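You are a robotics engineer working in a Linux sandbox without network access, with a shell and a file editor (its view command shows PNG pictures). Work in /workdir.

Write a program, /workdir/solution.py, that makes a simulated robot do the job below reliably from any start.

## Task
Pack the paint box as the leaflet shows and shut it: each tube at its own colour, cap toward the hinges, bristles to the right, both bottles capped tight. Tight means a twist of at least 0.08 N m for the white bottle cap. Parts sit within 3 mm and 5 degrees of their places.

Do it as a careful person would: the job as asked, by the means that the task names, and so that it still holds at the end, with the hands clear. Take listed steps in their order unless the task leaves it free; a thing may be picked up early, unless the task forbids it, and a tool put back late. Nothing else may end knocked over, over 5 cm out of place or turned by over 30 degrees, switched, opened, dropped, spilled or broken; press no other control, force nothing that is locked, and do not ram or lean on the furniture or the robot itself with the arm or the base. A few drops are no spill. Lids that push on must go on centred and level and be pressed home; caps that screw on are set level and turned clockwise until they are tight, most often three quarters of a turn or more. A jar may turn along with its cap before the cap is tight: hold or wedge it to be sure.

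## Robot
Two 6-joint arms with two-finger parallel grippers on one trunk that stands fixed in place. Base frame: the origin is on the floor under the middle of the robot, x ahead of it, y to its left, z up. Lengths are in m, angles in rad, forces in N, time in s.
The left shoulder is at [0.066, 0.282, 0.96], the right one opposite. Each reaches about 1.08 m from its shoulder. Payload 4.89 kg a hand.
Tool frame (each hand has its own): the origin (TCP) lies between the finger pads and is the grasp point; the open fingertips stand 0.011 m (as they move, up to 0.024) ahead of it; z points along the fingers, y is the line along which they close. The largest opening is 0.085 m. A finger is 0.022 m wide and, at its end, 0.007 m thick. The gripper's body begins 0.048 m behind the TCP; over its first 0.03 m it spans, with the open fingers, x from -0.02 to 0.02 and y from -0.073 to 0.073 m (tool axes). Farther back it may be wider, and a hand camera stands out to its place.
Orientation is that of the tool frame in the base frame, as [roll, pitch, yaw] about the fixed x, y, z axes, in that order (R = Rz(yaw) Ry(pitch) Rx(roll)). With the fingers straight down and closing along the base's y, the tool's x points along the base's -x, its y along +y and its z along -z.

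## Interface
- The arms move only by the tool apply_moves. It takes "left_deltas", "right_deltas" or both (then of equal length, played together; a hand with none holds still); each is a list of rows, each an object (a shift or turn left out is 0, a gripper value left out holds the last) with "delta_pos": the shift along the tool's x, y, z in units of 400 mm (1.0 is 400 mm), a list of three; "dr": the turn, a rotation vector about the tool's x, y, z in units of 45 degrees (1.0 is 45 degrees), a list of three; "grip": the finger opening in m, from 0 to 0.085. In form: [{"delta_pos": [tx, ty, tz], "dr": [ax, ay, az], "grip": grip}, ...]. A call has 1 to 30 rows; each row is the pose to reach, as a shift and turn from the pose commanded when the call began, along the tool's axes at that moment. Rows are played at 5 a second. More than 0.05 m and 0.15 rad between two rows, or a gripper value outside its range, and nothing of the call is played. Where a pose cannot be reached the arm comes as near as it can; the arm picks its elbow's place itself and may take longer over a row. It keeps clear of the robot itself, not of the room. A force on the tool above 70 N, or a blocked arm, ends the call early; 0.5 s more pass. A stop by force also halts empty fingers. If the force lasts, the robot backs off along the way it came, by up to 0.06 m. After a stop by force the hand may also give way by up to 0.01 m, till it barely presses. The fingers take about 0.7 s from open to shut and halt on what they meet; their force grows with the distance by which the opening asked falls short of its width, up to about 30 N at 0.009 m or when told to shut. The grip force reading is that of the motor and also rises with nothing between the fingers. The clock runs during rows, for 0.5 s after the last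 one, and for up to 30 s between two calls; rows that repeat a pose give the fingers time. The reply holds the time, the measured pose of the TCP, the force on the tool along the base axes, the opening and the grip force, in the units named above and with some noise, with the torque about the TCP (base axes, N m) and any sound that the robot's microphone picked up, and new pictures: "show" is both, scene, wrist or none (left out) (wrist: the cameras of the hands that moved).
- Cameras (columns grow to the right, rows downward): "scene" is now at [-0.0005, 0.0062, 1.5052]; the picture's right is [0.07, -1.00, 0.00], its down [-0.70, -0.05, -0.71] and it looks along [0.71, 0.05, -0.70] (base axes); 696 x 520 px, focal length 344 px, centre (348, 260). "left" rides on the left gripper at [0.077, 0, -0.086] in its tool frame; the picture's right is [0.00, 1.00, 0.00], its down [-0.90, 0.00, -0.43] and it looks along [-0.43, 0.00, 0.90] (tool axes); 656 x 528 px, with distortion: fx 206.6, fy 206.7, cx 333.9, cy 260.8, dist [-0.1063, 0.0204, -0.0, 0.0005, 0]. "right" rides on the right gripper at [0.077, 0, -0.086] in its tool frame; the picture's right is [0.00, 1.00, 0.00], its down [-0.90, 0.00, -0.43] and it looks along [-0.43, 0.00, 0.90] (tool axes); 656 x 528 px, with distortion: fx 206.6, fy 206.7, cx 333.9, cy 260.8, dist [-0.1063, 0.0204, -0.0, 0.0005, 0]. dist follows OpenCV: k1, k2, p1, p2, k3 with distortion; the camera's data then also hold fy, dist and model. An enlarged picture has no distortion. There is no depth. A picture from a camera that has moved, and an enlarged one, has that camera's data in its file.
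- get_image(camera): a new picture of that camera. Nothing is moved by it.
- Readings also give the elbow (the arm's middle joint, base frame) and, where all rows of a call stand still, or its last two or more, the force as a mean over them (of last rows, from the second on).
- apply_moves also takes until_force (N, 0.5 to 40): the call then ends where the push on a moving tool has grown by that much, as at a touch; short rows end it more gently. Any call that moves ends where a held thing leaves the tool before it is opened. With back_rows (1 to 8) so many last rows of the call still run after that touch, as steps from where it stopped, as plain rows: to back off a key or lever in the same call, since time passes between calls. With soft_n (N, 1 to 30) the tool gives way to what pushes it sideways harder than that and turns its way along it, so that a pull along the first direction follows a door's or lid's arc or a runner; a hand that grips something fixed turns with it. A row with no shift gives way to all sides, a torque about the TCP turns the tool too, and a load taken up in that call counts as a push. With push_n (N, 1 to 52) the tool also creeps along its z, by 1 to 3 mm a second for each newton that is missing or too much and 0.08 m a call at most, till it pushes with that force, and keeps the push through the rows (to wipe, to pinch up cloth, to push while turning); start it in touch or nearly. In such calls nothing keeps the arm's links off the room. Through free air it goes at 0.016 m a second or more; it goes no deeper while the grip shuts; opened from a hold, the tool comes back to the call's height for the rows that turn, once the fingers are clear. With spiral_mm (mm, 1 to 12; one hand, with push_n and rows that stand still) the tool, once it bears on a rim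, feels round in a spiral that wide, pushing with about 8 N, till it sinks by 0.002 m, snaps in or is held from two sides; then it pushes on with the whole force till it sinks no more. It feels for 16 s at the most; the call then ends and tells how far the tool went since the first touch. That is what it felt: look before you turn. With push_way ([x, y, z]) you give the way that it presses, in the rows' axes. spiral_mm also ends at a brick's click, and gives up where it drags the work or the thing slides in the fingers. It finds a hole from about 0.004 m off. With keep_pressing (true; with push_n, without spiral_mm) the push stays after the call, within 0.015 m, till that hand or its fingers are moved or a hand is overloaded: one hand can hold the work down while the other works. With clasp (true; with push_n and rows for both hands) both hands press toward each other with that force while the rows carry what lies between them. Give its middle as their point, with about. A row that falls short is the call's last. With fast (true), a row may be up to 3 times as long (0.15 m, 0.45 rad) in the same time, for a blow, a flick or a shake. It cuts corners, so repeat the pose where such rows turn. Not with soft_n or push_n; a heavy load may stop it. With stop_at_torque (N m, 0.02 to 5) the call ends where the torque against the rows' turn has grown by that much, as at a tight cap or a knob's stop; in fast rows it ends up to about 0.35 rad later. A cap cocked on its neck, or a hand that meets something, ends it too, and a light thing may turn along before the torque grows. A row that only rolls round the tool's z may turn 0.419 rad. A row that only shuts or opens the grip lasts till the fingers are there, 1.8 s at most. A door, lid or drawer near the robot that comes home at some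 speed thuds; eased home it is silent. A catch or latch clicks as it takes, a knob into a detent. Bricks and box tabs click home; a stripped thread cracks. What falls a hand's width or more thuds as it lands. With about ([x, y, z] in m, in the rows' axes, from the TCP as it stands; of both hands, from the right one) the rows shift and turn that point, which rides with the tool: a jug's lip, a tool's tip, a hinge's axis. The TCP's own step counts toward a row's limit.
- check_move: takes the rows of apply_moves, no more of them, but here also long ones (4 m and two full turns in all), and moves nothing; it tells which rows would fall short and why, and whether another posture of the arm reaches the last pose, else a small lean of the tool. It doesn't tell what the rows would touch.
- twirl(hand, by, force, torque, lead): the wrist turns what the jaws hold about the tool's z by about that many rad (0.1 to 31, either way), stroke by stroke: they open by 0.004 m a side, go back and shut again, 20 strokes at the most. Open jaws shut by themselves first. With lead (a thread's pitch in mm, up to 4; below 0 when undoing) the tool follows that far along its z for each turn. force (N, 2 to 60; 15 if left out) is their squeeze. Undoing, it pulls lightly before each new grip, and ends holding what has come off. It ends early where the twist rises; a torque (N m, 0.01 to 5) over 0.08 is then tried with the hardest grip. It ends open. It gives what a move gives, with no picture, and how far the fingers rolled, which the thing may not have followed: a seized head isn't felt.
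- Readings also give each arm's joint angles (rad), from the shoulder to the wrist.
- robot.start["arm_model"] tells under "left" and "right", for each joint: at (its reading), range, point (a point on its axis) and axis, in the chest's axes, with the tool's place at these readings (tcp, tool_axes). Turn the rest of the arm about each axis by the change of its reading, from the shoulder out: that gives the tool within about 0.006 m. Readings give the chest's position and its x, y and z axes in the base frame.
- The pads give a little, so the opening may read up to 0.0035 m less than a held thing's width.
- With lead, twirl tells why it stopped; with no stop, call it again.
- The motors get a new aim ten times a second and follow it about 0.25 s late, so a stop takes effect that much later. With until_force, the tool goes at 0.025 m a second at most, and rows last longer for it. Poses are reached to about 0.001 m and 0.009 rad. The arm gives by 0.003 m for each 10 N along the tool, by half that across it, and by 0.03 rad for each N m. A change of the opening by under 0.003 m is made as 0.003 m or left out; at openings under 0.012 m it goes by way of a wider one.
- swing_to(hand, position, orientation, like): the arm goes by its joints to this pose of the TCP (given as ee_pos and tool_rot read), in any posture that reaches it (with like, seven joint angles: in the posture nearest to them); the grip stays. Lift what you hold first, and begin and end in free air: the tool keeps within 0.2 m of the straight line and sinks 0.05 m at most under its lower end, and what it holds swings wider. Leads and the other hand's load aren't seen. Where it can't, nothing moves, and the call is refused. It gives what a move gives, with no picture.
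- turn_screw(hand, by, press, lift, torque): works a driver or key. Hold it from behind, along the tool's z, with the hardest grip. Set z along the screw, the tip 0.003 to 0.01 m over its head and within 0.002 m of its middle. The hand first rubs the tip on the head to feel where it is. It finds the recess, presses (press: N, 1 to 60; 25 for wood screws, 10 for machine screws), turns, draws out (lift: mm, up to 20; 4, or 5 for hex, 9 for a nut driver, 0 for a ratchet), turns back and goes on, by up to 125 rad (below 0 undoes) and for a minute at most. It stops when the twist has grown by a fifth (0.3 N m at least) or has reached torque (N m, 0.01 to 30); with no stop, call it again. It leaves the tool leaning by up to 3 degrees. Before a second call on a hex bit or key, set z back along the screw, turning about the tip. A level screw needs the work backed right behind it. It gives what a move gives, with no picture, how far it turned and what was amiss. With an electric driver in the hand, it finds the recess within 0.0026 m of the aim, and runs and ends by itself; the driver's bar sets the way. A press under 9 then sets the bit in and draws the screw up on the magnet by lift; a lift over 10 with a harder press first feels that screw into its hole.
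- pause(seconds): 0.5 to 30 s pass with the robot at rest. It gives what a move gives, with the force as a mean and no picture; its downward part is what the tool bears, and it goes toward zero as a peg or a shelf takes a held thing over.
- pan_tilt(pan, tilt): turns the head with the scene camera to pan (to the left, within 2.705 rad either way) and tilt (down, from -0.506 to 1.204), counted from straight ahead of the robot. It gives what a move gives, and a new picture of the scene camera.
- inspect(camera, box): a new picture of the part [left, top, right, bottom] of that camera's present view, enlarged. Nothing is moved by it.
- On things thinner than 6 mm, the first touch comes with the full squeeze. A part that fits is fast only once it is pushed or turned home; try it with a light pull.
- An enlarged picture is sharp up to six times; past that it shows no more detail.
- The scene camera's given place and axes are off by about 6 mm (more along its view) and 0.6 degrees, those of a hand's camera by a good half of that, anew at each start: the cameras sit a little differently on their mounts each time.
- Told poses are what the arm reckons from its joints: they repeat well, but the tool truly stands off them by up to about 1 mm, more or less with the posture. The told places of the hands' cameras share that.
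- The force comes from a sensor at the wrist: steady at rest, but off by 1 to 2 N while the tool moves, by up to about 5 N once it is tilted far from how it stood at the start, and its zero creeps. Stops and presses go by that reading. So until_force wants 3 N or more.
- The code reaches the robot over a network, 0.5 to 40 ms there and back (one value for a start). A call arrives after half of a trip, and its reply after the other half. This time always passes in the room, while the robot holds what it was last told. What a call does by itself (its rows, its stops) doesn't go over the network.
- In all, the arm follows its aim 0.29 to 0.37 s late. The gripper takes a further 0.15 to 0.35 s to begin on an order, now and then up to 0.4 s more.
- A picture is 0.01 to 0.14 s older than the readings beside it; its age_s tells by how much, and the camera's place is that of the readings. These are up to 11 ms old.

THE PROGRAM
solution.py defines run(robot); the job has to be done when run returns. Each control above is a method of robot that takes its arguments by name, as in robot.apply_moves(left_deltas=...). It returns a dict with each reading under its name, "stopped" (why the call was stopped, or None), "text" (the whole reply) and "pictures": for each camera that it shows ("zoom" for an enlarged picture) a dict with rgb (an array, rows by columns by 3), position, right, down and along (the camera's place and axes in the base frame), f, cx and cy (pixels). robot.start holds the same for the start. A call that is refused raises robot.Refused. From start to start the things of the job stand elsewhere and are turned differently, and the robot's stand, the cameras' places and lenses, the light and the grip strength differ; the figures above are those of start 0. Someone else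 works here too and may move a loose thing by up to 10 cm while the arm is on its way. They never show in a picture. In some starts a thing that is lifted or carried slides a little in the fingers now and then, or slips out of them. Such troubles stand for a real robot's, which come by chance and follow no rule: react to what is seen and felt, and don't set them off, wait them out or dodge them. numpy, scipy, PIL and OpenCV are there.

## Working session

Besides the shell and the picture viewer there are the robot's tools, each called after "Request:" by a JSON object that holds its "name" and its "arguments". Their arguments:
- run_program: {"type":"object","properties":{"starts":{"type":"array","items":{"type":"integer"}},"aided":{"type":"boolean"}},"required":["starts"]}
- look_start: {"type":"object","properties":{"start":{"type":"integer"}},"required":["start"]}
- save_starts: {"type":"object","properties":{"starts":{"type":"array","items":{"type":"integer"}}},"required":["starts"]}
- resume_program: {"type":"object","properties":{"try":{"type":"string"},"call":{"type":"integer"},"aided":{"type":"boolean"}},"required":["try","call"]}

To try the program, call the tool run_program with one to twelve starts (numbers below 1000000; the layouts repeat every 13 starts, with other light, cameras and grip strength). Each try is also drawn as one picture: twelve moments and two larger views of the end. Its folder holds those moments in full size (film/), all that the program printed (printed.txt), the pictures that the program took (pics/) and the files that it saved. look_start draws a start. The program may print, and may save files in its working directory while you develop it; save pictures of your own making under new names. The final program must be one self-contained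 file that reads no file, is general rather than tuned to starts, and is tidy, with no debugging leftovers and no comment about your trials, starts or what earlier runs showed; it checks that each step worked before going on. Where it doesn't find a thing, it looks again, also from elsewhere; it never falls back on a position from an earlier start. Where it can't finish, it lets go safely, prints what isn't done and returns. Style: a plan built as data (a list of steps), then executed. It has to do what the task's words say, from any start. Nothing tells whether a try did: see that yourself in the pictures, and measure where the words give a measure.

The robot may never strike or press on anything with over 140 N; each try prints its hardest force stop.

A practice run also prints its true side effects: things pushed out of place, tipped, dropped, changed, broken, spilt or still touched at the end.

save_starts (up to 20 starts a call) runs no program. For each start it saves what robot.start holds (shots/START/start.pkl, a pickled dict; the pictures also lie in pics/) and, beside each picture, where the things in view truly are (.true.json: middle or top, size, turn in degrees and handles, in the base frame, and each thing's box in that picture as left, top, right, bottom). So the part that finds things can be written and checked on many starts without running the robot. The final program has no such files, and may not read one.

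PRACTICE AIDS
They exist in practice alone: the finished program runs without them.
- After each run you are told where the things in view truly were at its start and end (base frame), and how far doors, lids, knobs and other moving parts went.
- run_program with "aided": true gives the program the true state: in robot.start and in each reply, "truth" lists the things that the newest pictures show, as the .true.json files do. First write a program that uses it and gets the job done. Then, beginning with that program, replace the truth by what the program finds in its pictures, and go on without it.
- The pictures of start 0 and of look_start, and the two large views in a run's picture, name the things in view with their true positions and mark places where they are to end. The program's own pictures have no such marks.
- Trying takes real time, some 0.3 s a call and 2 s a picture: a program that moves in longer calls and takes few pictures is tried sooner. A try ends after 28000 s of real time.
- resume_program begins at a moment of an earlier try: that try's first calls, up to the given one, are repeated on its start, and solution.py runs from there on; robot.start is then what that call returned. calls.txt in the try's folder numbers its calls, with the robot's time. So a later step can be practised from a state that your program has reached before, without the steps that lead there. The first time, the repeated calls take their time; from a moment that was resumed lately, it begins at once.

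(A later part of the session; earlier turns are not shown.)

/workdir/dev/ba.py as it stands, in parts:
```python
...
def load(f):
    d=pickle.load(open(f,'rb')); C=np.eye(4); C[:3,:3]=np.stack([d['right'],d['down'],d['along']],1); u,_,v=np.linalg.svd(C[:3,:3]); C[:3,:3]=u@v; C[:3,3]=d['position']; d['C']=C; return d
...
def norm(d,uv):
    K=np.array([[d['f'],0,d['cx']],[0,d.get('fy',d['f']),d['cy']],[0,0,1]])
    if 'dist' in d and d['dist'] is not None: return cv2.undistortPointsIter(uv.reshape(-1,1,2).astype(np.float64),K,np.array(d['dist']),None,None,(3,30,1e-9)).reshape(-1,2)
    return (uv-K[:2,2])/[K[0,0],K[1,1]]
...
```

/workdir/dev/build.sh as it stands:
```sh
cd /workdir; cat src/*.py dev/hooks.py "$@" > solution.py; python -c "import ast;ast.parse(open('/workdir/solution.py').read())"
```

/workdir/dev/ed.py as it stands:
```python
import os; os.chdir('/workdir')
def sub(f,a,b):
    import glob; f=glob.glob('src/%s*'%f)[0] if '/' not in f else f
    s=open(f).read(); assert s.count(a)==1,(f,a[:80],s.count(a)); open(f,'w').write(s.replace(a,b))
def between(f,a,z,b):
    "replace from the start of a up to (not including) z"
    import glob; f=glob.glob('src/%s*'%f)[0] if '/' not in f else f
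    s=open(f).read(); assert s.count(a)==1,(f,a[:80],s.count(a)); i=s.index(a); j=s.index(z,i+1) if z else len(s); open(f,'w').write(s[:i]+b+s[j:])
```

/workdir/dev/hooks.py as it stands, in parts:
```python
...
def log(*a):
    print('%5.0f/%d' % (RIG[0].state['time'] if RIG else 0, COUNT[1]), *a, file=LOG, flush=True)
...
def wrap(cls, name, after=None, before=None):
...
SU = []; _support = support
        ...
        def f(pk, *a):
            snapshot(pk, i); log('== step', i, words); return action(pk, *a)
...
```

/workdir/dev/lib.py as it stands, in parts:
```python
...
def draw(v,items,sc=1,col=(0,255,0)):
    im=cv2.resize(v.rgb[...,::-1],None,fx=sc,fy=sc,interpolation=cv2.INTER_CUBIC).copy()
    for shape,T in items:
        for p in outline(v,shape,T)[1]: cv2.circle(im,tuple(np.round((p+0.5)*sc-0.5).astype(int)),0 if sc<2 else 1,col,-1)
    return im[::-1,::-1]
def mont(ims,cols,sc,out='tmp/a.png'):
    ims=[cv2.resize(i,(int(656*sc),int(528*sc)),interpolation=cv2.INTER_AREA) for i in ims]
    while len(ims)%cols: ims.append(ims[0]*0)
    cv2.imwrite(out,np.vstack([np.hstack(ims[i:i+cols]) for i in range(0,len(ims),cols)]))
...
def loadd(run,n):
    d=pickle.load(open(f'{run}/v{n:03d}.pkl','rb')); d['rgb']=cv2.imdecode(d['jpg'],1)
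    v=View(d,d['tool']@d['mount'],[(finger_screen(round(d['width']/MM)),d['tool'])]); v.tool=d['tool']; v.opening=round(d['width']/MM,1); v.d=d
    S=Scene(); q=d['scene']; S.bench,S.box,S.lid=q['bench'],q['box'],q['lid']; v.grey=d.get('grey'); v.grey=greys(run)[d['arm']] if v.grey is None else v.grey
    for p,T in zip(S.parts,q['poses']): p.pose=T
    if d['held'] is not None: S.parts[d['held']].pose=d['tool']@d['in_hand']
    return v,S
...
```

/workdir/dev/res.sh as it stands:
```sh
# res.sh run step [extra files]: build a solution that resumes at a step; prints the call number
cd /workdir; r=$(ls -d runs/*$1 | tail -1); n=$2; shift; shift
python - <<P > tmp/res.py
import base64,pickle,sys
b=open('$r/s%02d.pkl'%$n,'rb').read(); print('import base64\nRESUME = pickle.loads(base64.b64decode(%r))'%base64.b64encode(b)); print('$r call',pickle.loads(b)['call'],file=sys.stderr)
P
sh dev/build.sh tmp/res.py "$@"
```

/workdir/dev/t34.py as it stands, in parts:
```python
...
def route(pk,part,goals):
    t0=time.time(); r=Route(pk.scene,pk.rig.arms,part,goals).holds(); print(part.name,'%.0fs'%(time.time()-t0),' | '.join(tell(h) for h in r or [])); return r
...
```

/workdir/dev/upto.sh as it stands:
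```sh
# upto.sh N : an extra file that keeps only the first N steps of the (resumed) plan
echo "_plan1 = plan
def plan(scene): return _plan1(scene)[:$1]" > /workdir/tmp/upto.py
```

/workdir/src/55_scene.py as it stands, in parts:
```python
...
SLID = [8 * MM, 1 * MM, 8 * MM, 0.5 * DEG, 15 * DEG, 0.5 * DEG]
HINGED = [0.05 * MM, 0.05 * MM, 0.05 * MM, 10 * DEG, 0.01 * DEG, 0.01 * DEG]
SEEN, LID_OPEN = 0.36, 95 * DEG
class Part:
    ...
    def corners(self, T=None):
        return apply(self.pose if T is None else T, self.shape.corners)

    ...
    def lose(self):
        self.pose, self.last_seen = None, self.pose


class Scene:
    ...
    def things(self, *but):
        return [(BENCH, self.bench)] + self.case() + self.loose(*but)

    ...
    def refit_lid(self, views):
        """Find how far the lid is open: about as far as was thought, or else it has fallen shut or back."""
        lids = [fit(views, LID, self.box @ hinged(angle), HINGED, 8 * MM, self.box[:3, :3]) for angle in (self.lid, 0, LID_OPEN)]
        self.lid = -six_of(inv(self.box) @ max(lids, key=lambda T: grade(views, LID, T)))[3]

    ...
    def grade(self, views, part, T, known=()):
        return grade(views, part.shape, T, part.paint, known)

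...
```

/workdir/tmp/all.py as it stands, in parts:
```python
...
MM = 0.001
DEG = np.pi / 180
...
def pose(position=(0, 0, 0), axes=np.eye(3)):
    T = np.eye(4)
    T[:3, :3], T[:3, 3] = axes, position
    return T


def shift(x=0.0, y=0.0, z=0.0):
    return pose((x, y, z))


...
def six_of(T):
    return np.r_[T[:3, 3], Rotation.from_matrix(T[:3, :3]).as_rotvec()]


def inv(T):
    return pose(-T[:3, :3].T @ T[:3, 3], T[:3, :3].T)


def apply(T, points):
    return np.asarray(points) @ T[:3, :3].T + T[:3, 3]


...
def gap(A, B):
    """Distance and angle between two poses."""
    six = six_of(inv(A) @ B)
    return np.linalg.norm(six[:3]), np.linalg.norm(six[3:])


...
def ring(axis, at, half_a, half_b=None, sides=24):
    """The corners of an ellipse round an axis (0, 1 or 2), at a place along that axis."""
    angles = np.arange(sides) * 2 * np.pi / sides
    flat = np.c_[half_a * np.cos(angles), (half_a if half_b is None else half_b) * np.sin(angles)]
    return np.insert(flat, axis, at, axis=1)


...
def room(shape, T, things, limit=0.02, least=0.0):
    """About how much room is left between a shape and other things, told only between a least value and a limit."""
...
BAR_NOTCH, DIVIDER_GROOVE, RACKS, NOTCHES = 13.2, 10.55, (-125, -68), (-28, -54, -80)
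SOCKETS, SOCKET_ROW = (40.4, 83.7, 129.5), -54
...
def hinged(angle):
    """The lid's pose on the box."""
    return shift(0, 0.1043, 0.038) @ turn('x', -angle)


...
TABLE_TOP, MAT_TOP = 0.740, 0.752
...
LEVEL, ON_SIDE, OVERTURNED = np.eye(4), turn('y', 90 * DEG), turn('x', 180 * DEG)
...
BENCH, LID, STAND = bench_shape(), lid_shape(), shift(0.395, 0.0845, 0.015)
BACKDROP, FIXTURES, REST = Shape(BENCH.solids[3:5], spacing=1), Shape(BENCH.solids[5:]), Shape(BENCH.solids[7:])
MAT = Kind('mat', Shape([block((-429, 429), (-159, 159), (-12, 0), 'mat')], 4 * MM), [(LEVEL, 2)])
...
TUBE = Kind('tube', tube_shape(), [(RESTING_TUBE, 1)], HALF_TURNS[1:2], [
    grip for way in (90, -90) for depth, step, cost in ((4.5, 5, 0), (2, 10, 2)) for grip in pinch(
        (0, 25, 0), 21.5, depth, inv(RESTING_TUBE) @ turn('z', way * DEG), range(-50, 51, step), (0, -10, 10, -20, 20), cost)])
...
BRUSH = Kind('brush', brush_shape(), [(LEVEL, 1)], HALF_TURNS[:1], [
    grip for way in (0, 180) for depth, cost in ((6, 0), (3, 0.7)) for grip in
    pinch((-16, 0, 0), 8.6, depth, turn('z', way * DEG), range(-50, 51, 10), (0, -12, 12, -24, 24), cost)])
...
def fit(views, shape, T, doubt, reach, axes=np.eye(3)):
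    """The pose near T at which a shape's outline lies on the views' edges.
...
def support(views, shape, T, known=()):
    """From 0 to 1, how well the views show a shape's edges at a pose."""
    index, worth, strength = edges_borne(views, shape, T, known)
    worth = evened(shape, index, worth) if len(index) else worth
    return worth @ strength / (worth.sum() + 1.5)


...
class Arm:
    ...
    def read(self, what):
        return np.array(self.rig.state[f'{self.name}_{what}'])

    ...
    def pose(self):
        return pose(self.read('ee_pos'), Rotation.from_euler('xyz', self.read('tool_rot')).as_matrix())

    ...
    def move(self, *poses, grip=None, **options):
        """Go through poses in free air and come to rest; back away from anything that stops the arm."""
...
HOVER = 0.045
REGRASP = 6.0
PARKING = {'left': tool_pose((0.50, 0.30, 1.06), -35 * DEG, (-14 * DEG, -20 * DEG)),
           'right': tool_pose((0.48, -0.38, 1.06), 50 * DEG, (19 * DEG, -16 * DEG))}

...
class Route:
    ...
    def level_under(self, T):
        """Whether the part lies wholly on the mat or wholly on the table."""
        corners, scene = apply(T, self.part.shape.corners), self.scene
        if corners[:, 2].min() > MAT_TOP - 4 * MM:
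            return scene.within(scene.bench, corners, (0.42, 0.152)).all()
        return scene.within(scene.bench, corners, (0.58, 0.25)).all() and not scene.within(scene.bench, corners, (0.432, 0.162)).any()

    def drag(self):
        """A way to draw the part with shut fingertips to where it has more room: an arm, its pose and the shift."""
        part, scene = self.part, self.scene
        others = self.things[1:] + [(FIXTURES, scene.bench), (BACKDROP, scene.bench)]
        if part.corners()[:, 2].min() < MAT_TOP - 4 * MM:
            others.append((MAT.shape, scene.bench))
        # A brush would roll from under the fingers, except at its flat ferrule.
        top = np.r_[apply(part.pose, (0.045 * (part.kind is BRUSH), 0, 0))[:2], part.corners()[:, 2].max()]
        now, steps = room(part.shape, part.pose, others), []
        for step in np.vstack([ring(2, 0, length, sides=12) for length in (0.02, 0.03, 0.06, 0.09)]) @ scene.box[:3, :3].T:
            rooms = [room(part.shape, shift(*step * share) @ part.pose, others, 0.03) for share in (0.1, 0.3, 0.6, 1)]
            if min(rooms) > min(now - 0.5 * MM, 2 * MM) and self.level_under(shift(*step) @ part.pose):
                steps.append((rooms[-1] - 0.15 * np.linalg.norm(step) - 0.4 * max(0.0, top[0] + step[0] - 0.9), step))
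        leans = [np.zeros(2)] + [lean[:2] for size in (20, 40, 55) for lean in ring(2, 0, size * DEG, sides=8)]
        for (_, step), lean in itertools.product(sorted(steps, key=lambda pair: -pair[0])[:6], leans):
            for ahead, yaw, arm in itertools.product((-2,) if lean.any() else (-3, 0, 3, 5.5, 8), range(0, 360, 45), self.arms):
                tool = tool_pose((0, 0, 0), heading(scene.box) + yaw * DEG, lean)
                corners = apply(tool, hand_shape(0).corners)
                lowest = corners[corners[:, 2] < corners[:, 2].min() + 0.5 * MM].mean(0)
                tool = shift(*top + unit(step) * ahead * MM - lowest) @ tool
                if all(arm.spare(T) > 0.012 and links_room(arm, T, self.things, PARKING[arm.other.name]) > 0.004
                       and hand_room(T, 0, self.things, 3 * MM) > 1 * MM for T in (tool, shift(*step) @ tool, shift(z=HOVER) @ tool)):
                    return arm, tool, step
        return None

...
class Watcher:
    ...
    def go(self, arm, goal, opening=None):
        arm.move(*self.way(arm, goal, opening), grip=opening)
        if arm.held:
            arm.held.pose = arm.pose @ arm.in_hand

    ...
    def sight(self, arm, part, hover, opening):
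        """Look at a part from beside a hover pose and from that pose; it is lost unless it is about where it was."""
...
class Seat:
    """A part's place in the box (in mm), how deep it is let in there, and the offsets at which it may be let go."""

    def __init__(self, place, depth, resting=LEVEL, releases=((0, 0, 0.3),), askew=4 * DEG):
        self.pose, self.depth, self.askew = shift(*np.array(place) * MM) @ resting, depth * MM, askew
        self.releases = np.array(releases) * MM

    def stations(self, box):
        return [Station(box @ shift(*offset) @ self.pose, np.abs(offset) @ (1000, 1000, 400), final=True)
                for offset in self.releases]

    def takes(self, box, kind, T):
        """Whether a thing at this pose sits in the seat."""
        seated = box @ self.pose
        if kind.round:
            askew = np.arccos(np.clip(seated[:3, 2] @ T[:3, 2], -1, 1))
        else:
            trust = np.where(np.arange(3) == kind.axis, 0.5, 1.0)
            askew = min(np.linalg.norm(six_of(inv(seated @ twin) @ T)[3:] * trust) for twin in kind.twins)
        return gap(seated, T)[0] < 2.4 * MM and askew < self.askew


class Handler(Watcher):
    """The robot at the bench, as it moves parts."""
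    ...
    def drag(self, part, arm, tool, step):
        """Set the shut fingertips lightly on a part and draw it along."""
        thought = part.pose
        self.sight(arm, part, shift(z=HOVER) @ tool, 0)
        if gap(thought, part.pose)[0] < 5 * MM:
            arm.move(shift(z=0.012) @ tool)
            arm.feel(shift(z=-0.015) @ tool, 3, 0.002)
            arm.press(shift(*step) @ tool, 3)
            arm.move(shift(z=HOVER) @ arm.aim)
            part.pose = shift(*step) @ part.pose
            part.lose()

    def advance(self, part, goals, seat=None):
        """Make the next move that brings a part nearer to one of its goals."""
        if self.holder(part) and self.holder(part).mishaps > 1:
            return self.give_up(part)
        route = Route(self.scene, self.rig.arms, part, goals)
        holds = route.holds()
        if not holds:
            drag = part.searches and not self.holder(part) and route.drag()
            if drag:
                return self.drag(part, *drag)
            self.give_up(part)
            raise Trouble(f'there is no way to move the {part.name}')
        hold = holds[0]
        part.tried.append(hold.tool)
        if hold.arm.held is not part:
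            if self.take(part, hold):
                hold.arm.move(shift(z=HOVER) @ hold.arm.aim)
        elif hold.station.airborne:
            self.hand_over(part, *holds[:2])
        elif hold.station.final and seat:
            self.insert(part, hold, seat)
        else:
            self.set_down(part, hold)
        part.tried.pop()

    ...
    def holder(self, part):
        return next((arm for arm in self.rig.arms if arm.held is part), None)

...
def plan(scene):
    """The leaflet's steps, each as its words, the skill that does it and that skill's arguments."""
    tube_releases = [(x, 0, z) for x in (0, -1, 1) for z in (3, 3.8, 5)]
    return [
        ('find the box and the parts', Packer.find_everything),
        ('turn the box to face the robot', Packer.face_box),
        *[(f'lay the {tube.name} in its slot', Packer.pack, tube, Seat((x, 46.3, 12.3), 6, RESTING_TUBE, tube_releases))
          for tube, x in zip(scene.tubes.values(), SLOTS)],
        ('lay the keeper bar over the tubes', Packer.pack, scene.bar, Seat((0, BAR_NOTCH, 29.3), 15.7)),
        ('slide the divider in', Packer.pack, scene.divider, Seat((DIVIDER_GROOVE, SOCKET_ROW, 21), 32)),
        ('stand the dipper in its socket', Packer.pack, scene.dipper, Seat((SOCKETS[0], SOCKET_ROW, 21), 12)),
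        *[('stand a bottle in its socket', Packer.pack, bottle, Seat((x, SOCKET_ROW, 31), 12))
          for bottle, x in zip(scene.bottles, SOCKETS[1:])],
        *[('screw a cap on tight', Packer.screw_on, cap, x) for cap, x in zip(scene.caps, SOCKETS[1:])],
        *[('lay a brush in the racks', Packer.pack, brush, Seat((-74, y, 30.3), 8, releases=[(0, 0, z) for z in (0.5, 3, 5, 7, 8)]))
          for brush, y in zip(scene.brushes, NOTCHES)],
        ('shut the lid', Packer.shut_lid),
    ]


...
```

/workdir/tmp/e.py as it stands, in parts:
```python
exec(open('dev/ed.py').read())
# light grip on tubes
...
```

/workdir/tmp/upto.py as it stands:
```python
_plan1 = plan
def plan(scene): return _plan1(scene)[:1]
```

```bash
cd /workdir; python - <<'P'
exec(open('dev/ed.py').read())
between('60','    def drag(self):','        leans = [np.zeros(2)]','''    def roomier_shifts(self):
        """Level shifts that would give the part more room, the best first."""
        part, scene = self.part, self.scene
        others = self.things[1:] + [(FIXTURES, scene.bench), (BACKDROP, scene.bench)]
        if part.corners()[:, 2].min() < MAT_TOP - 4 * MM:
            others.append((MAT.shape, scene.bench))
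        now, steps = room(part.shape, part.pose, others), []
        for step in np.vstack([ring(2, 0, length, sides=12) for length in (0.02, 0.03, 0.06, 0.09)]) @ scene.box[:3, :3].T:
            rooms = [room(part.shape, shift(*step * share) @ part.pose, others, 0.03) for share in (0.1, 0.3, 0.6, 1)]
            if min(rooms) > min(now - 0.5 * MM, 2 * MM) and self.level_under(shift(*step) @ part.pose):
                steps.append((rooms[-1] - 0.15 * np.linalg.norm(step) - 0.4 * max(0.0, part.pose[0, 3] + step[0] - 0.9), step))
        return [step for _, step in sorted(steps, key=lambda pair: -pair[0])[:6]]

    def drag(self):
        """A way to draw the part with shut fingertips, onto a goal that it lies just beside or else to where it has
        more room: an arm, its pose and the shift."""
        part, scene, spot = self.part, self.scene, DRAG_SPOTS.get(self.part.kind, (0, 0, 0))
        top = np.r_[apply(part.pose, spot)[:2], part.corners()[:, 2].max()]
        steps = [(apply(goal.pose, spot) - top) * (1, 1, 0) for goal in self.goals[:1] if gap(goal.pose, part.pose)[0] < 0.012]
        steps = steps or (self.roomier_shifts() if part.searches else [])
''')
sub('60',"for (_, step), lean in itertools.product(sorted(steps, key=lambda pair: -pair[0])[:6], leans):","for step, lean in itertools.product(steps, leans):")
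sub('60',"REGRASP = 6.0\n","REGRASP = 6.0\nDRAG_SPOTS = {BRUSH: (0.045, 0, 0), TUBE: (0, 0.02, 0)}\n")
sub('72',"drag = part.searches and not self.holder(part) and route.drag()","drag = not self.holder(part) and route.drag()")
sub('72','''            part.pose = shift(*step) @ part.pose
            part.lose()
''','''            part.pose = shift(*step) @ part.pose
            self.sight(arm, part, arm.aim, 0)
''')
sub('72','''    """A part's place in the box (in mm), how deep it is let in there, and the offsets at which it may be let go."""

    def __init__(self, place, depth, resting=LEVEL, releases=((0, 0, 0.3),), askew=4 * DEG):
        self.pose, self.depth, self.askew = shift(*np.array(place) * MM) @ resting, depth * MM, askew
        self.releases = np.array(releases) * MM
''','''    """A part's place in the box (in mm), how deep it is let in there, the offsets at which it may be let go,
    and how far off it may seem to sit."""

    def __init__(self, place, depth, resting=LEVEL, releases=((0, 0, 0.3),), off=2.4, askew=4 * DEG):
        self.pose, self.depth = shift(*np.array(place) * MM) @ resting, depth * MM
        self.releases, self.off, self.askew = np.array(releases) * MM, np.array(off) * MM, askew
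''')
sub('72',"return gap(seated, T)[0] < 2.4 * MM and askew < self.askew","return np.linalg.norm((inv(seated) @ T)[:3, 3] / self.off) < 1 and askew < self.askew")
sub('80',"Seat((DIVIDER_GROOVE, SOCKET_ROW, 21), 32))","Seat((DIVIDER_GROOVE, SOCKET_ROW, 21), 32, off=(2.4, 6, 2.4)))")
P
grep -B3 -A14 "seated divider False" runs/028_start41/log.txt | cut -c1-150; grep -B2 -A22 "seated keeper bar False" runs/022_start37/log.txt | cut -c1-150;  grep "seated keeper bar" runs/02*/log.txt runs/01[7-9]*/log.txt| cut -c1-150 | uniq
```

```text
  354/252   box v78 True [-0.3  0.  -0.6 -0.   0.   0. ]
  354/252   settled v78 divider [58, 60, 63] [ 0.1  0.5  0.  -0.1 -0.3  0. ]
  354/252     err [ 4.6 -0.1 -1.6]
  354/252 seated divider False [63] [-0.   4.   0.4  0.  -0.  -0.3] err [ 4.6 -0.1 -1.6]
  354/252 route divider 0s l(0.77,-0.00) y-0 l-0/-0 o12 c0.0 | l(0.77,-0.00) y-0 l0/0 o6 c0.0
  360/254   jaws 85.0 -> 85.1 0.1 [-0.2 -0.4 -0.6]
  364/258   box v80 True [ 0.8  0.2  1.5  0.  -0.  -0.2]
  364/258   settled v80 divider [56, 60, 59] [-0.1 -0.   0.  -0.   0.  -0. ]
  364/258     err [ 4.7 -0.8 -0. ]
  369/261   feel 0.2 [0.2 0.1 0.2] [-0.9  0.5  0.1]
  371/262   jaws -5.0 -> 4.0 26.8 [-0.9  0.6  0. ]
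  372/263 route divider 0s l(0.77,-0.00) y-0 l-0/0 o6 c0.0
  373/265   box v81 True [-0.2  0.4 -0.5 -0.   0.   0.1]
  373/266   load v82 [39, 61] [ 4.2 -0.2  0.1 -0.   1.1  0.4] err [-0.3 -0.5 -0.4]
  373/266 route divider 0s l(0.78,-0.00) y0 l-0/-1 o6 c0.0
  376/268   box v83 True [ 0.1 -0.1 -0.1 -0.   0.   0. ]
  376/269   load v84 [62, 63] [ 0.1 -0.   0.   0.  -0.   0.1] err [ 0.1 -0.9 -0.5]
  378/271   box v85 True [ 0.2  0.1  0.2  0.  -0.  -0.1]
  496/343   settled v93 keeper bar [53, 58, 54] [ 1.1  0.4  0.3 -0.3  2.7 -0.4]
  496/343     err [-0.  -0.3 -3.3]
  496/343 seated keeper bar False [54] [ 0.6  0.  -2.4 -0.   0.  -0. ] err [-0.  -0.3 -3.3]
  496/343 route keeper bar 0s l(0.86,0.05) y-92 l0/-0 o4 c2.1 | l(0.85,0.06) y-92 l-0/-0 o6 c0.9
  500/347   box v95 True [-0.2  0.2  0.  -0.  -0.   0.1]
  500/347   settled v95 keeper bar [68, 69, 63] [-0.2 -0.1  0.4  0.   0.   0.1]
  500/347     err [ 0.1  0.1 -2.9]
  505/350   feel -0.5 [-0.   0.6 -0.5] [0.3 0.5 0.8]
  507/351   jaws 3.0 -> 12.2 26.0 [0.3 0.8 0.8]
  508/352 route keeper bar 0s l(0.86,0.06) y-92 l-0/-0 o6 c1.0
  509/354   box v96 True [ 0.1 -0.1  0.1 -0.   0.  -0. ]
  509/355   load v97 [41, 55] [-2.5 -0.1 -2.  -0.3 -0.3 -0. ] err [-0.1 -2.4 -0.8]
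  511/357   box v98 True [-0.  0. -0. -0. -0. -0.]
  511/358   load v99 [50, 52] [ 2.4 -0.2  0.1 -0.2  0.   0.1] err [-0.5  0.1 -0.5]
  520/363    > apply_moves stopped in row 12 (left hand): touch
  520/363   feel 6.1 [0.6 0.4 6.1] [0.6 0.8 1.9]
  521/364   press [-0.3 -0.   5.9] [-2.1  2.5  4.6] [0.1 0.  0. ]
  523/365   press [0.6 0.1 3.2] [3.  1.7 2.7] [-0.3  0.   0.1]
  526/367   feel -0.8 [ 0.6 -0.2 -0.8] [0.2 2.2 2.2]
  527/368   jaws 18.2 -> 17.9 0.0 [1.8 1.8 4.1]
  528/370   box v100 True [ 0.   0.  -0.1  0.  -0.   0. ]
  531/374   box v102 True [ 0.   0.1  0.2 -0.  -0.   0.1]
  531/374   settled v102 keeper bar [68, 43, 63] [-0.6  0.4  0.5 -0.3  3.6 -0.3]
  531/374     err [-0.1  0.  -2.4]
  531/374 seated keeper bar True [63] [ 0.4 -0.3 -1.7  0.   0.   0.1] err [-0.1  0.  -2.4]
runs/021_start16/log.txt:  314/228 seated keeper bar True [71] [ 0.1 -0.3  0.  -0.  -0.3  0.5] err [-0.6 -0.4 -1.4]
runs/021_start21/log.txt:  663/399 seated keeper bar True [67] [ 0.4 -0.4 -2.2 -0.  -3.4  0.4] err [-0.5 -0.7 -2.4]
runs/022_start26/log.txt:  311/228 seated keeper bar True [78] [ 0.8 -0.9  0.8  0.2 -0.3  0.1] err [0.2 0.1 0.3]
runs/022_start37/log.txt:  496/343 seated keeper bar False [54] [ 0.6  0.  -2.4 -0.   0.  -0. ] err [-0.  -0.3 -3.3]
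runs/022_start37/log.txt:  531/374 seated keeper bar True [63] [ 0.4 -0.3 -1.7  0.   0.   0.1] err [-0.1  0.  -2.4]
runs/022_start38/log.txt:  613/397 seated keeper bar True [64] [ 0.1 -0.6  0.4 -0.1 -0.8  0.4] err [-0.4  0.4 -0.6]
runs/028_start29/log.txt:  330/228 seated keeper bar True [58] [-0.4  0.  -1.4  0.1 -1.6  0.3] err [ 0.7 -0.1 -1.3]
runs/028_start41/log.txt:  312/222 seated keeper bar True [69] [-0.  -0.5  0.4 -0.1 -1.1  0.5] err [-0.6  0.2  0.1]
runs/017_start0/log.txt:  318/226 seated keeper bar True [74] [ 0.4 -0.6 -0.2 -0.   0.9  0. ] err [ 0.1  0.2 -0. ]
runs/017_start4/log.txt:  332/240 seated keeper bar True [67] [-1.  -0.5 -2.1 -0.   2.4 -0.2] err [-0.1  1.2 -3.1]
runs/017_start5/log.txt:  301/220 seated keeper bar True [63] [ 1.  -0.6 -1.9  0.3 -0.9  0.4] err [-1.  -1.1 -2.9]
runs/017_start6/log.txt:  373/253 seated keeper bar True [63] [ 0.9 -0.  -1.   0.   1.2 -0. ] err [-0.  -1.1 -0.9]
runs/018_start7/log.txt:  343/239 seated keeper bar True [67] [-1.6 -0.6  0.  -0.  -1.5 -0.2] err [-0.9  2.6 -1.2]
runs/019_start8/log.txt:  590/369 seated keeper bar True [68] [ 0.7 -0.2 -0.9  0.  -0.8 -0.3] err [-0.7  0.8 -1.2]
```

```bash
cd /workdir; python - <<'P'
exec(open('dev/ed.py').read())
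sub('72',"        return np.linalg.norm((inv(seated) @ T)[:3, 3] / self.off) < 1 and askew < self.askew",
"""        x, y, z = (inv(seated) @ T)[:3, 3] / self.off
        return np.linalg.norm([x, y, max(z, -z / 2)]) < 1 and askew < self.askew""")
P
cat > tmp/x.py <<'P'
wrap(Scene,'refit_lid',lambda self,r,m,*a: log('  lid v%d'%COUNT[0], round(self.lid/DEG,2), SU[-3:]))
P
cat tmp/x.py >> dev/hooks.py; sh dev/res.sh 028_start29 20
```

```text
runs/028_start29 call 538
```

Request:
{"name": "resume_program", "arguments": {"try": "028_start29", "call": 538, "aided": true}}

```text
start 29: the program ran to its end; ended at 926 s after 16 calls; force stops 0; side effects: none; picture: runs/031_start29/film.png
truly, at the start (base frame, m): walnut paint box middle [0.813, 0.015, 0.771], turned -88.0 degrees; small white paint tube middle [0.864, 0.354, 0.758], turned -83.0 degrees; small yellow paint tube middle [0.726, 0.289, 0.758], turned -83.0 degrees; small ochre paint tube middle [0.867, 0.232, 0.758], turned -88.0 degrees; small orange paint tube middle [0.722, 0.41, 0.758], turned -93.0 degrees; small crimson paint tube middle [0.865, 0.292, 0.758], turned -93.0 degrees; small violet paint tube middle [0.727, 0.228, 0.758], turned -93.0 degrees; small blue paint tube middle [0.724, 0.35, 0.758], turned -88.0 degrees; small umber paint tube middle [0.862, 0.414, 0.758], turned -88.0 degrees; tube keeper bar middle [0.665, 0.011, 0.759], turned -88.0 degrees; box divider middle [0.904, -0.378, 0.767], turned -88.0 degrees; box dipper middle [0.612, -0.262, 0.756], turned -89.0 degrees; square medium bottle middle [0.924, -0.197, 0.777], turned -88.0 degrees; square medium bottle middle [0.967, -0.28, 0.777], turned 13.0 degrees; short black brush middle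 [0.692, -0.294, 0.768], turned -88.0 degrees; short black brush middle [0.732, -0.293, 0.768], turned -88.0 degrees
truly, at the end (base frame, m): walnut paint box middle [0.811, 0.018, 0.771], turned -89.0 degrees; small white paint tube middle [0.855, 0.144, 0.764], turned -89.0 degrees; small yellow paint tube middle [0.856, 0.11, 0.764], turned -89.0 degrees; small ochre paint tube middle [0.855, 0.072, 0.764], turned -89.0 degrees; small orange paint tube middle [0.857, 0.037, 0.764], turned -90.0 degrees; small crimson paint tube middle [0.858, 0.0, 0.764], turned -89.0 degrees; small violet paint tube middle [0.858, -0.034, 0.764], turned -89.0 degrees; small blue paint tube middle [0.859, -0.071, 0.764], turned -89.0 degrees; small umber paint tube middle [0.86, -0.106, 0.764], turned -89.0 degrees; tube keeper bar middle [0.825, 0.019, 0.781], turned -89.0 degrees; box divider middle [0.758, 0.007, 0.773], turned -89.0 degrees; box dipper middle [0.757, -0.024, 0.773], turned -155.0 degrees; square medium bottle middle [0.76, -0.112, 0.783], turned 92.0 degrees; short black brush middle [0.781, 0.092, 0.783], turned -89.0 degrees; short black brush middle [0.73, 0.09, 0.782], turned -89.0 degrees; short black brush middle [0.755, 0.091, 0.782], turned -90.0 degrees
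```

```bash
cd /workdir; cat runs/031_start29/log.txt | cut -c1-200; cat runs/031_start29/printed.txt | cut -c1-200 | tail -5; ls runs/031_start29 runs/031_start29/film
```

```text
    0/538 == step 20 shut the lid
  901/540   jaws 85.0 -> 85.1 0.0 [-0.4  0.8 -1.1]
  904/542   lid v1 97.35 [39, 39]
  910/546   feel 1.1 [-0.3  0.4  1.3] [-0.2  0.3  3.4]
  912/547   jaws 34.0 -> 40.0 41.4 [0.6 3.3 5.3]
  917/548    > apply_moves heard: thud | stopped in row 22 (left hand): the held thing left the tool; the commanded pose is now the measured one
  919/549   jaws 60.0 -> 60.5 0.0 [1.1 1.1 0.8]
  921/552   lid v2 0.07 [19, 28, 17]
  926/554   jaws 85.0 -> 85.1 0.1 [ 0.4 -0.2  0.1]
runs/031_start29:
calls.txt
film
film.png
log.txt
pics
printed.txt
s20.pkl
solution.py
v001.pkl
v002.pkl

runs/031_start29/film:
00_0s.png
01_50s.png
02_85s.png
03_108s.png
04_137s.png
05_191s.png
06_237s.png
07_339s.png
08_421s.png
09_560s.png
10_867s.png
11_926s.png
```

View /workdir/runs/031_start29/film.png

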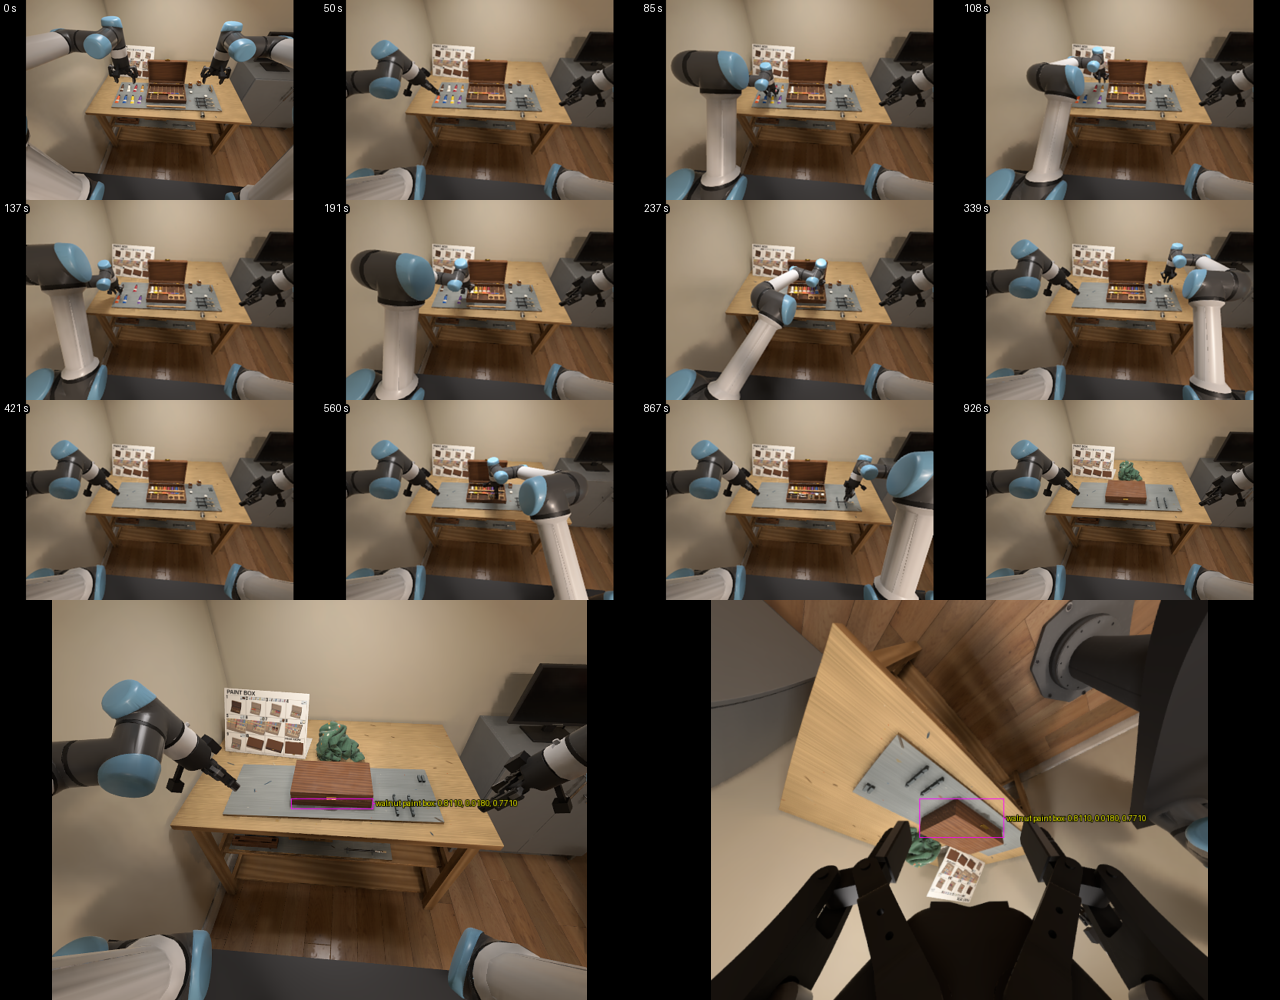

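```bash
cd /workdir; cat > dev/t52.py <<'P'
exec(open('/workdir/dev/lib.py').read())
import re
ims=[]
for run in sys.argv[1:]:
    run='runs/'+run
    ns=sorted(int(f[-7:-4]) for f in glob.glob(run+'/v*.pkl'))
    R=pickle.load(open(run+'/s20.pkl','rb'))
    n=[n for n in ns[-6:] if loadd(run,n)[1].lid==R['lid'] and loadd(run,n)[0].d['width']>.055 and loadd(run,n)[0].d['width']<.065][0]
    v,S=loadd(run,n); before=S.lid
    sc=[(a,round(support([v],LID,S.box@hinged(a*DEG)),2)) for a in np.arange(93,102,1.)]
    S.refit_lid([v]); print(run,n,round(before/DEG,1),round(S.lid/DEG,1),*['%.0f:%.2f'%s for s in sc], [a for a in v.d['truth'] if 'box' in a['name'] and 'walnut' in a['name']][:0])
    ims.append(draw(v,[(LID,S.box@hinged(S.lid))]))
mont(ims,2,1)
P
python dev/t52.py 031_start29 028_start41 027_start26 021_start16; grep -i "lid" runs/028_start41/printed.txt | head -3 | cut -c1-300
```

```text
runs/031_start29 1 94.9 97.4 93:0.18 94:0.14 95:0.13 96:0.16 97:0.31 98:0.21 99:0.11 100:0.10 101:0.09 []
runs/028_start41 150 94.8 95.9 93:0.13 94:0.19 95:0.09 96:0.45 97:0.44 98:0.34 99:0.16 100:0.13 101:0.10 []
runs/027_start26 35 94.8 95.2 93:0.11 94:0.17 95:0.65 96:0.19 97:0.08 98:0.05 99:0.07 100:0.05 101:0.05 []Traceback (most recent call last):
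  File "/workdir/dev/t52.py", line 7, in <module>
    R=pickle.load(open(run+'/s20.pkl','rb'))
                  ~~~~^^^^^^^^^^^^^^^^^^^^^
FileNotFoundError: [Errno 2] No such file or directory: 'runs/021_start16/s20.pkl'
```

View /workdir/tmp/a.png

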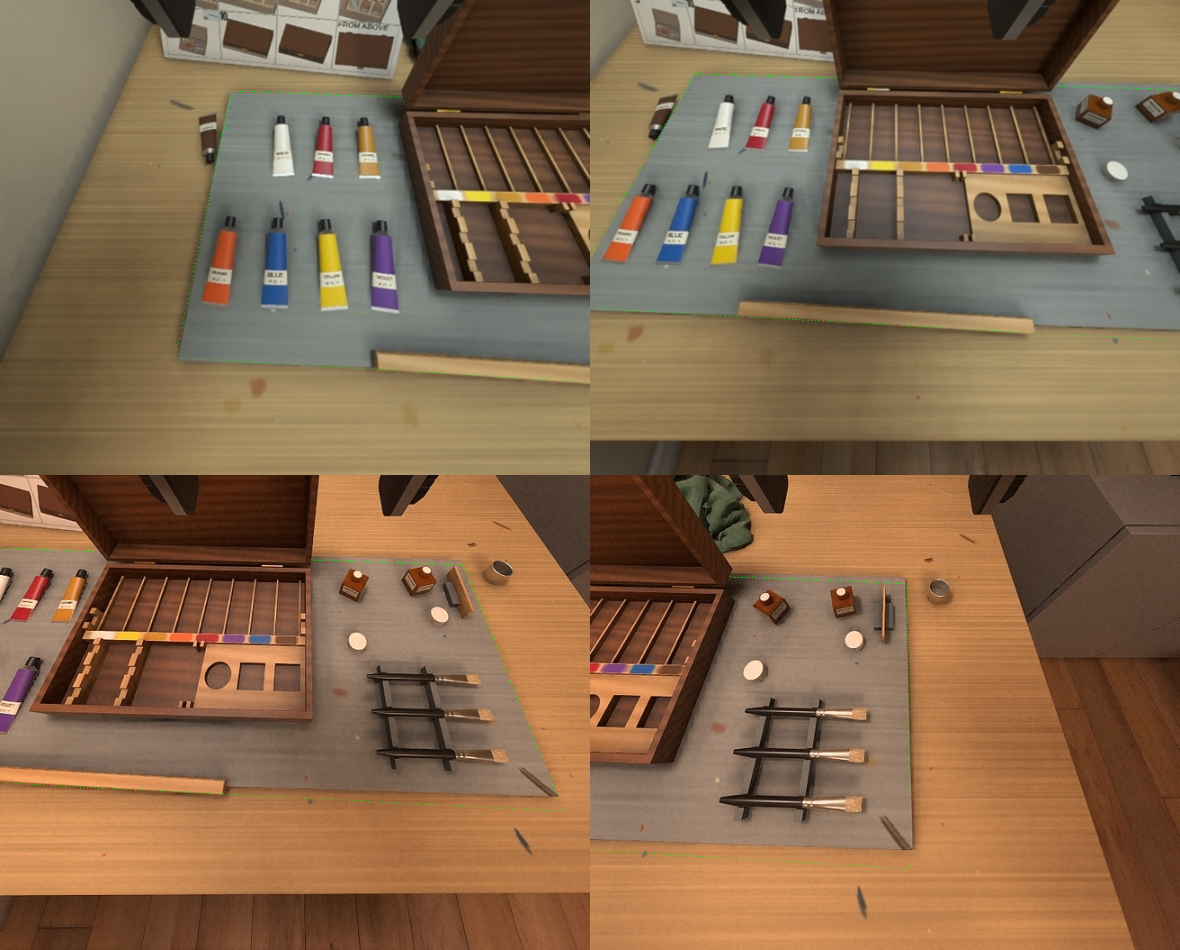

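```bash
cd /workdir; python dev/t52.py 031_start29 028_start41 027_start26 | cut -c1-60
```

```text
runs/031_start29 1 94.9 97.4 93:0.18 94:0.14 95:0.13 96:0.16
runs/028_start41 150 94.8 95.9 93:0.13 94:0.19 95:0.09 96:0.
runs/027_start26 35 94.8 95.2 93:0.11 94:0.17 95:0.65 96:0.1
```

View /workdir/tmp/a.png

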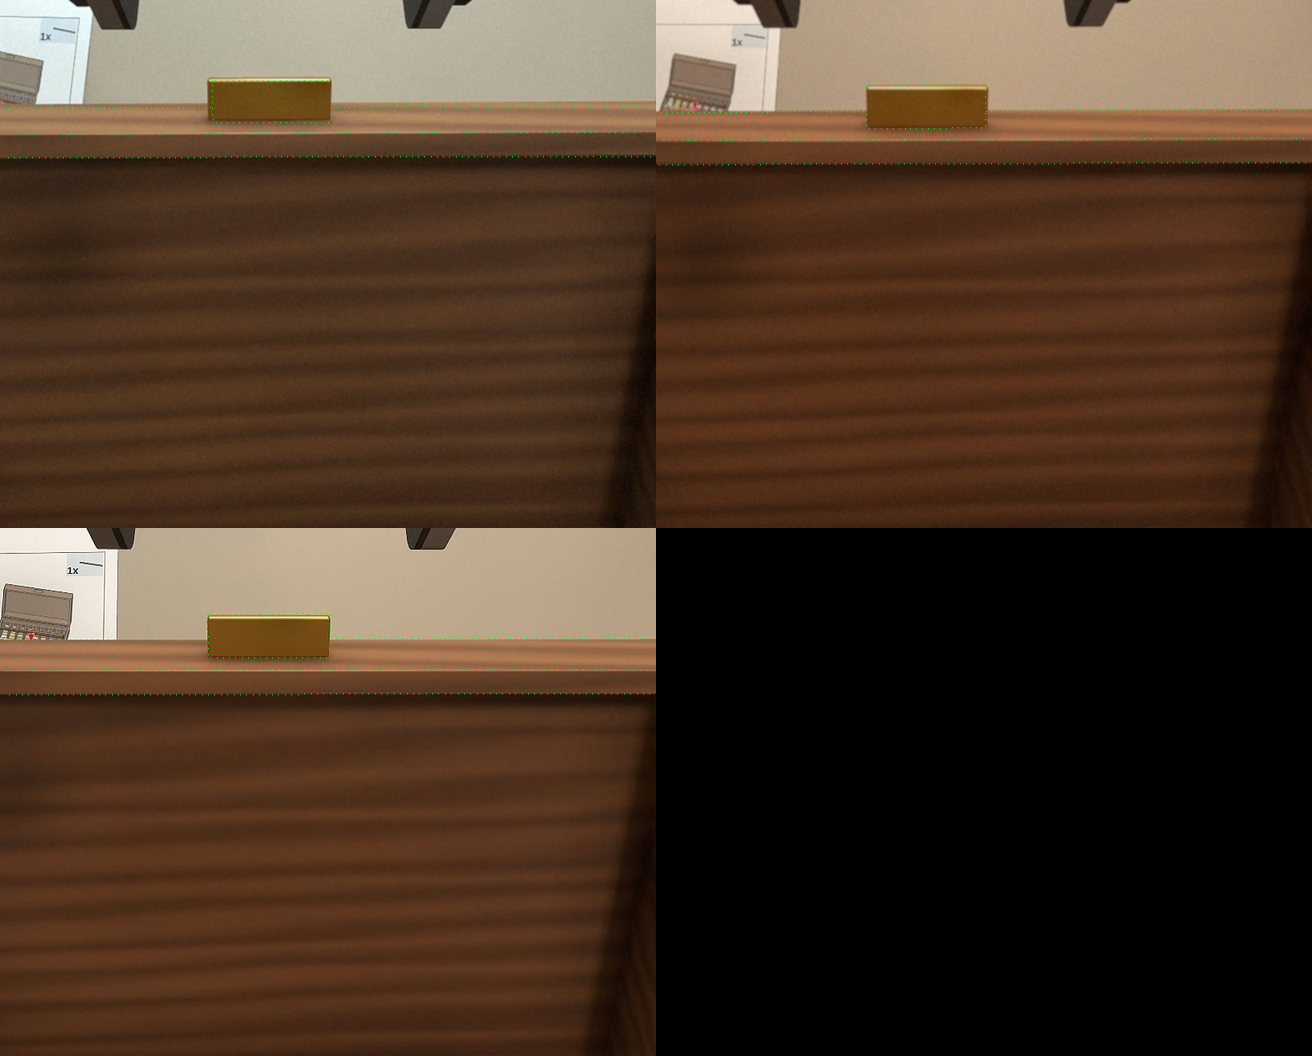

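```bash
cd /workdir; cat > dev/t52.py <<'P'
exec(open('/workdir/dev/lib.py').read())
ims=[]
for run,n in [('031_start29',1),('028_start41',150),('027_start26',35),('031_start29',2),('028_start41',151),('027_start26',36)]:
    run='runs/'+run
    v,S=loadd(run,n); before=S.lid; out=[]
    for H in ([.05*MM]*3+[10*DEG,.01*DEG,.01*DEG],[1*MM]*3+[10*DEG,.2*DEG,.2*DEG],[2*MM]*3+[10*DEG,.3*DEG,.3*DEG]):
      for reach in (8*MM,3*MM):
        lids = [fit([v], LID, S.box @ hinged(angle), H, reach, S.box[:3, :3]) for angle in (S.lid, 0, LID_OPEN)]
        T=max(lids, key=lambda T: grade([v], LID, T)); out.append('%.1f(%.2f/%.2f)'%(-six_of(inv(S.box)@T)[3]/DEG,grade([v],LID,T),support([v],LID,T)))
    print(run,n,round(before/DEG,1),*out)
    ims.append(draw(v,[(LID,T)]))
mont(ims[3:],3,.7)
P
python dev/t52.py
```

```text
runs/031_start29 1 94.9 97.4(0.18/0.40) 97.4(0.18/0.40) 95.4(0.33/0.76) 96.3(0.15/0.34) 95.4(0.32/0.76) 96.0(0.20/0.46)
runs/028_start41 150 94.8 95.9(0.08/0.46) 95.9(0.08/0.46) 95.4(0.13/0.74) 95.4(0.13/0.74) 95.3(0.13/0.74) 95.4(0.13/0.74)
runs/027_start26 35 94.8 95.2(0.15/0.71) 95.2(0.15/0.71) 95.5(0.16/0.78) 95.5(0.16/0.78) 95.5(0.16/0.78) 95.4(0.16/0.78)
runs/031_start29 2 47.4 0.1(0.18/0.28) 0.1(0.18/0.28) 0.2(0.51/0.79) 0.2(0.51/0.79) 0.2(0.51/0.79) 0.2(0.51/0.79)
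runs/028_start41 151 2.0 0.3(0.08/0.32) 0.3(0.08/0.32) -0.2(0.16/0.63) -0.2(0.16/0.63) -0.2(0.16/0.63) -0.2(0.16/0.63)
runs/027_start26 36 1.0 -0.0(0.20/0.68) -0.0(0.20/0.68) -0.1(0.21/0.70) -0.1(0.21/0.70) -0.1(0.22/0.68) -0.1(0.21/0.70)
```

View /workdir/tmp/a.png

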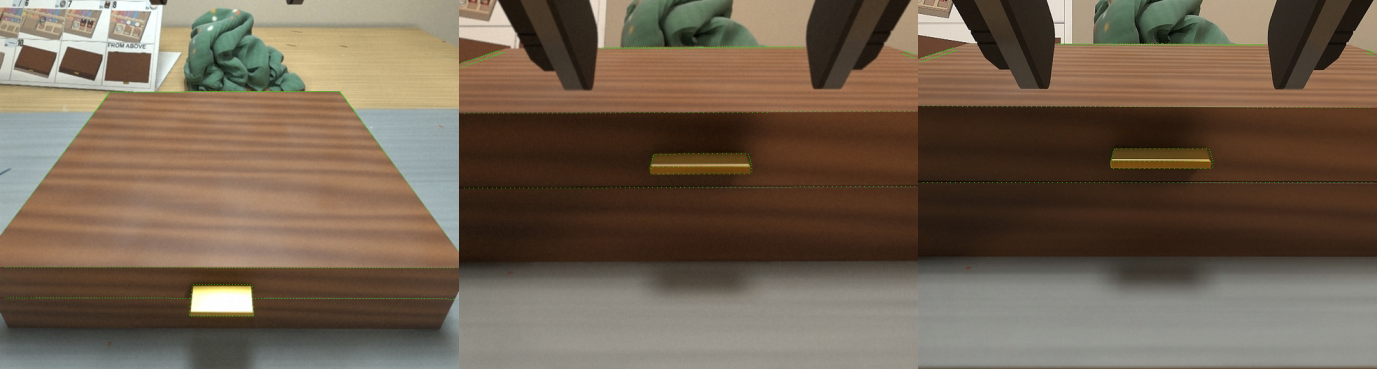

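```bash
cd /workdir; python - <<'P'
exec(open('dev/ed.py').read())
sub('55',"HINGED = [0.05 * MM, 0.05 * MM, 0.05 * MM, 10 * DEG, 0.01 * DEG, 0.01 * DEG]","HINGED = [1 * MM, 1 * MM, 1 * MM, 10 * DEG, 0.2 * DEG, 0.2 * DEG]")
sub('55',"key=lambda T: grade(views, LID, T)))[3]","key=lambda T: support(views, LID, T)))[3]")
P
sh dev/res.sh 028_start29 20
```

```text
runs/028_start29 call 538
```

Request:
{"name": "resume_program", "arguments": {"try": "028_start29", "call": 538}}

```text
start 29: the program ran to its end; ended at 931 s after 17 calls; force stops 0; side effects: none; picture: runs/032_start29/film.png
truly, at the start (base frame, m): walnut paint box middle [0.813, 0.015, 0.771], turned -88.0 degrees; small white paint tube middle [0.864, 0.354, 0.758], turned -83.0 degrees; small yellow paint tube middle [0.726, 0.289, 0.758], turned -83.0 degrees; small ochre paint tube middle [0.867, 0.232, 0.758], turned -88.0 degrees; small orange paint tube middle [0.722, 0.41, 0.758], turned -93.0 degrees; small crimson paint tube middle [0.865, 0.292, 0.758], turned -93.0 degrees; small violet paint tube middle [0.727, 0.228, 0.758], turned -93.0 degrees; small blue paint tube middle [0.724, 0.35, 0.758], turned -88.0 degrees; small umber paint tube middle [0.862, 0.414, 0.758], turned -88.0 degrees; tube keeper bar middle [0.665, 0.011, 0.759], turned -88.0 degrees; box divider middle [0.904, -0.378, 0.767], turned -88.0 degrees; box dipper middle [0.612, -0.262, 0.756], turned -89.0 degrees; square medium bottle middle [0.924, -0.197, 0.777], turned -88.0 degrees; square medium bottle middle [0.967, -0.28, 0.777], turned 13.0 degrees; short black brush middle [0.692, -0.294, 0.768], turned -88.0 degrees; short black brush middle [0.732, -0.293, 0.768], turned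 -88.0 degrees
truly, at the end (base frame, m): walnut paint box middle [0.813, 0.015, 0.771], turned -88.0 degrees; small white paint tube middle [0.855, 0.141, 0.764], turned -89.0 degrees; small yellow paint tube middle [0.856, 0.107, 0.764], turned -88.0 degrees; small ochre paint tube middle [0.856, 0.069, 0.764], turned -88.0 degrees; small orange paint tube middle [0.859, 0.034, 0.764], turned -89.0 degrees; small blue paint tube middle [0.861, -0.074, 0.764], turned -88.0 degrees; small umber paint tube middle [0.863, -0.109, 0.764], turned -88.0 degrees; tube keeper bar middle [0.826, 0.015, 0.781], turned -88.0 degrees; box divider middle [0.759, 0.003, 0.773], turned -89.0 degrees; box dipper middle [0.76, -0.027, 0.773], turned -154.0 degrees; square medium bottle middle [0.763, -0.116, 0.783], turned 93.0 degrees; square medium bottle middle [0.761, -0.07, 0.783], turned -87.0 degrees; short black brush middle [0.782, 0.088, 0.783], turned -89.0 degrees; short black brush middle [0.731, 0.086, 0.783], turned -88.0 degrees; short black brush middle [0.756, 0.087, 0.783], turned -89.0 degrees; white bottle cap middle [0.763, -0.116, 0.804], turned 95.0 degrees
```

```bash
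cd /workdir; cat runs/032_start29/log.txt | cut -c1-200; cat > tmp/nudge.py <<'P'
# experiment: deliberately misplace tubes and a brush on the first insertion
_st = Seat.stations; _USED = set()
OFFS = {0: (0, 3.6), 1: (0, -3.6), 2: (0,3.6), 3:(2.0,-3)}
_ins = Handler.insert
def _insert(self, part, hold, seat):
    if part not in _USED and part.kind is TUBE:
        off = OFFS.get(list(self.scene.tubes.values()).index(part))
        rel = Handler.release
        def release(s, h):
            if off and part not in _USED:
                _USED.add(part); h.arm.move(shift(*s.scene.box[:3, :2] @ np.array(off) * MM) @ h.arm.aim)
            rel(s, h)
        Handler.release = release
        try: return _ins(self, part, hold, seat)
        finally: Handler.release = rel
    return _ins(self, part, hold, seat)
Handler.insert = _insert
P
sh dev/upto.sh 10; cat tmp/upto.py; sh dev/build.sh tmp/nudge.py tmp/upto.py
```

```text
    0/538 == step 20 shut the lid
  901/540   jaws 85.0 -> 85.1 0.0 [-0.7  0.4 -1.4]
  904/542   lid v1 95.46 [76, 0, 76]
  909/545   feel 0.7 [-0.2 -0.2  0.7] [0.1 1.  0.8]
  911/546   jaws 34.0 -> 40.0 40.8 [-0.6  3.5  5.1]
  923/549    > apply_moves stopped in row 4 (left hand): touch
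  924/550   jaws 60.0 -> 60.5 0.0 [0.6 1.  0.8]
  927/553   lid v2 0.01 [63, 63, 25]
  931/555   jaws 85.0 -> 85.1 0.0 [ 0.2  0.  -0.2]
_plan1 = plan
def plan(scene): return _plan1(scene)[:10]
```

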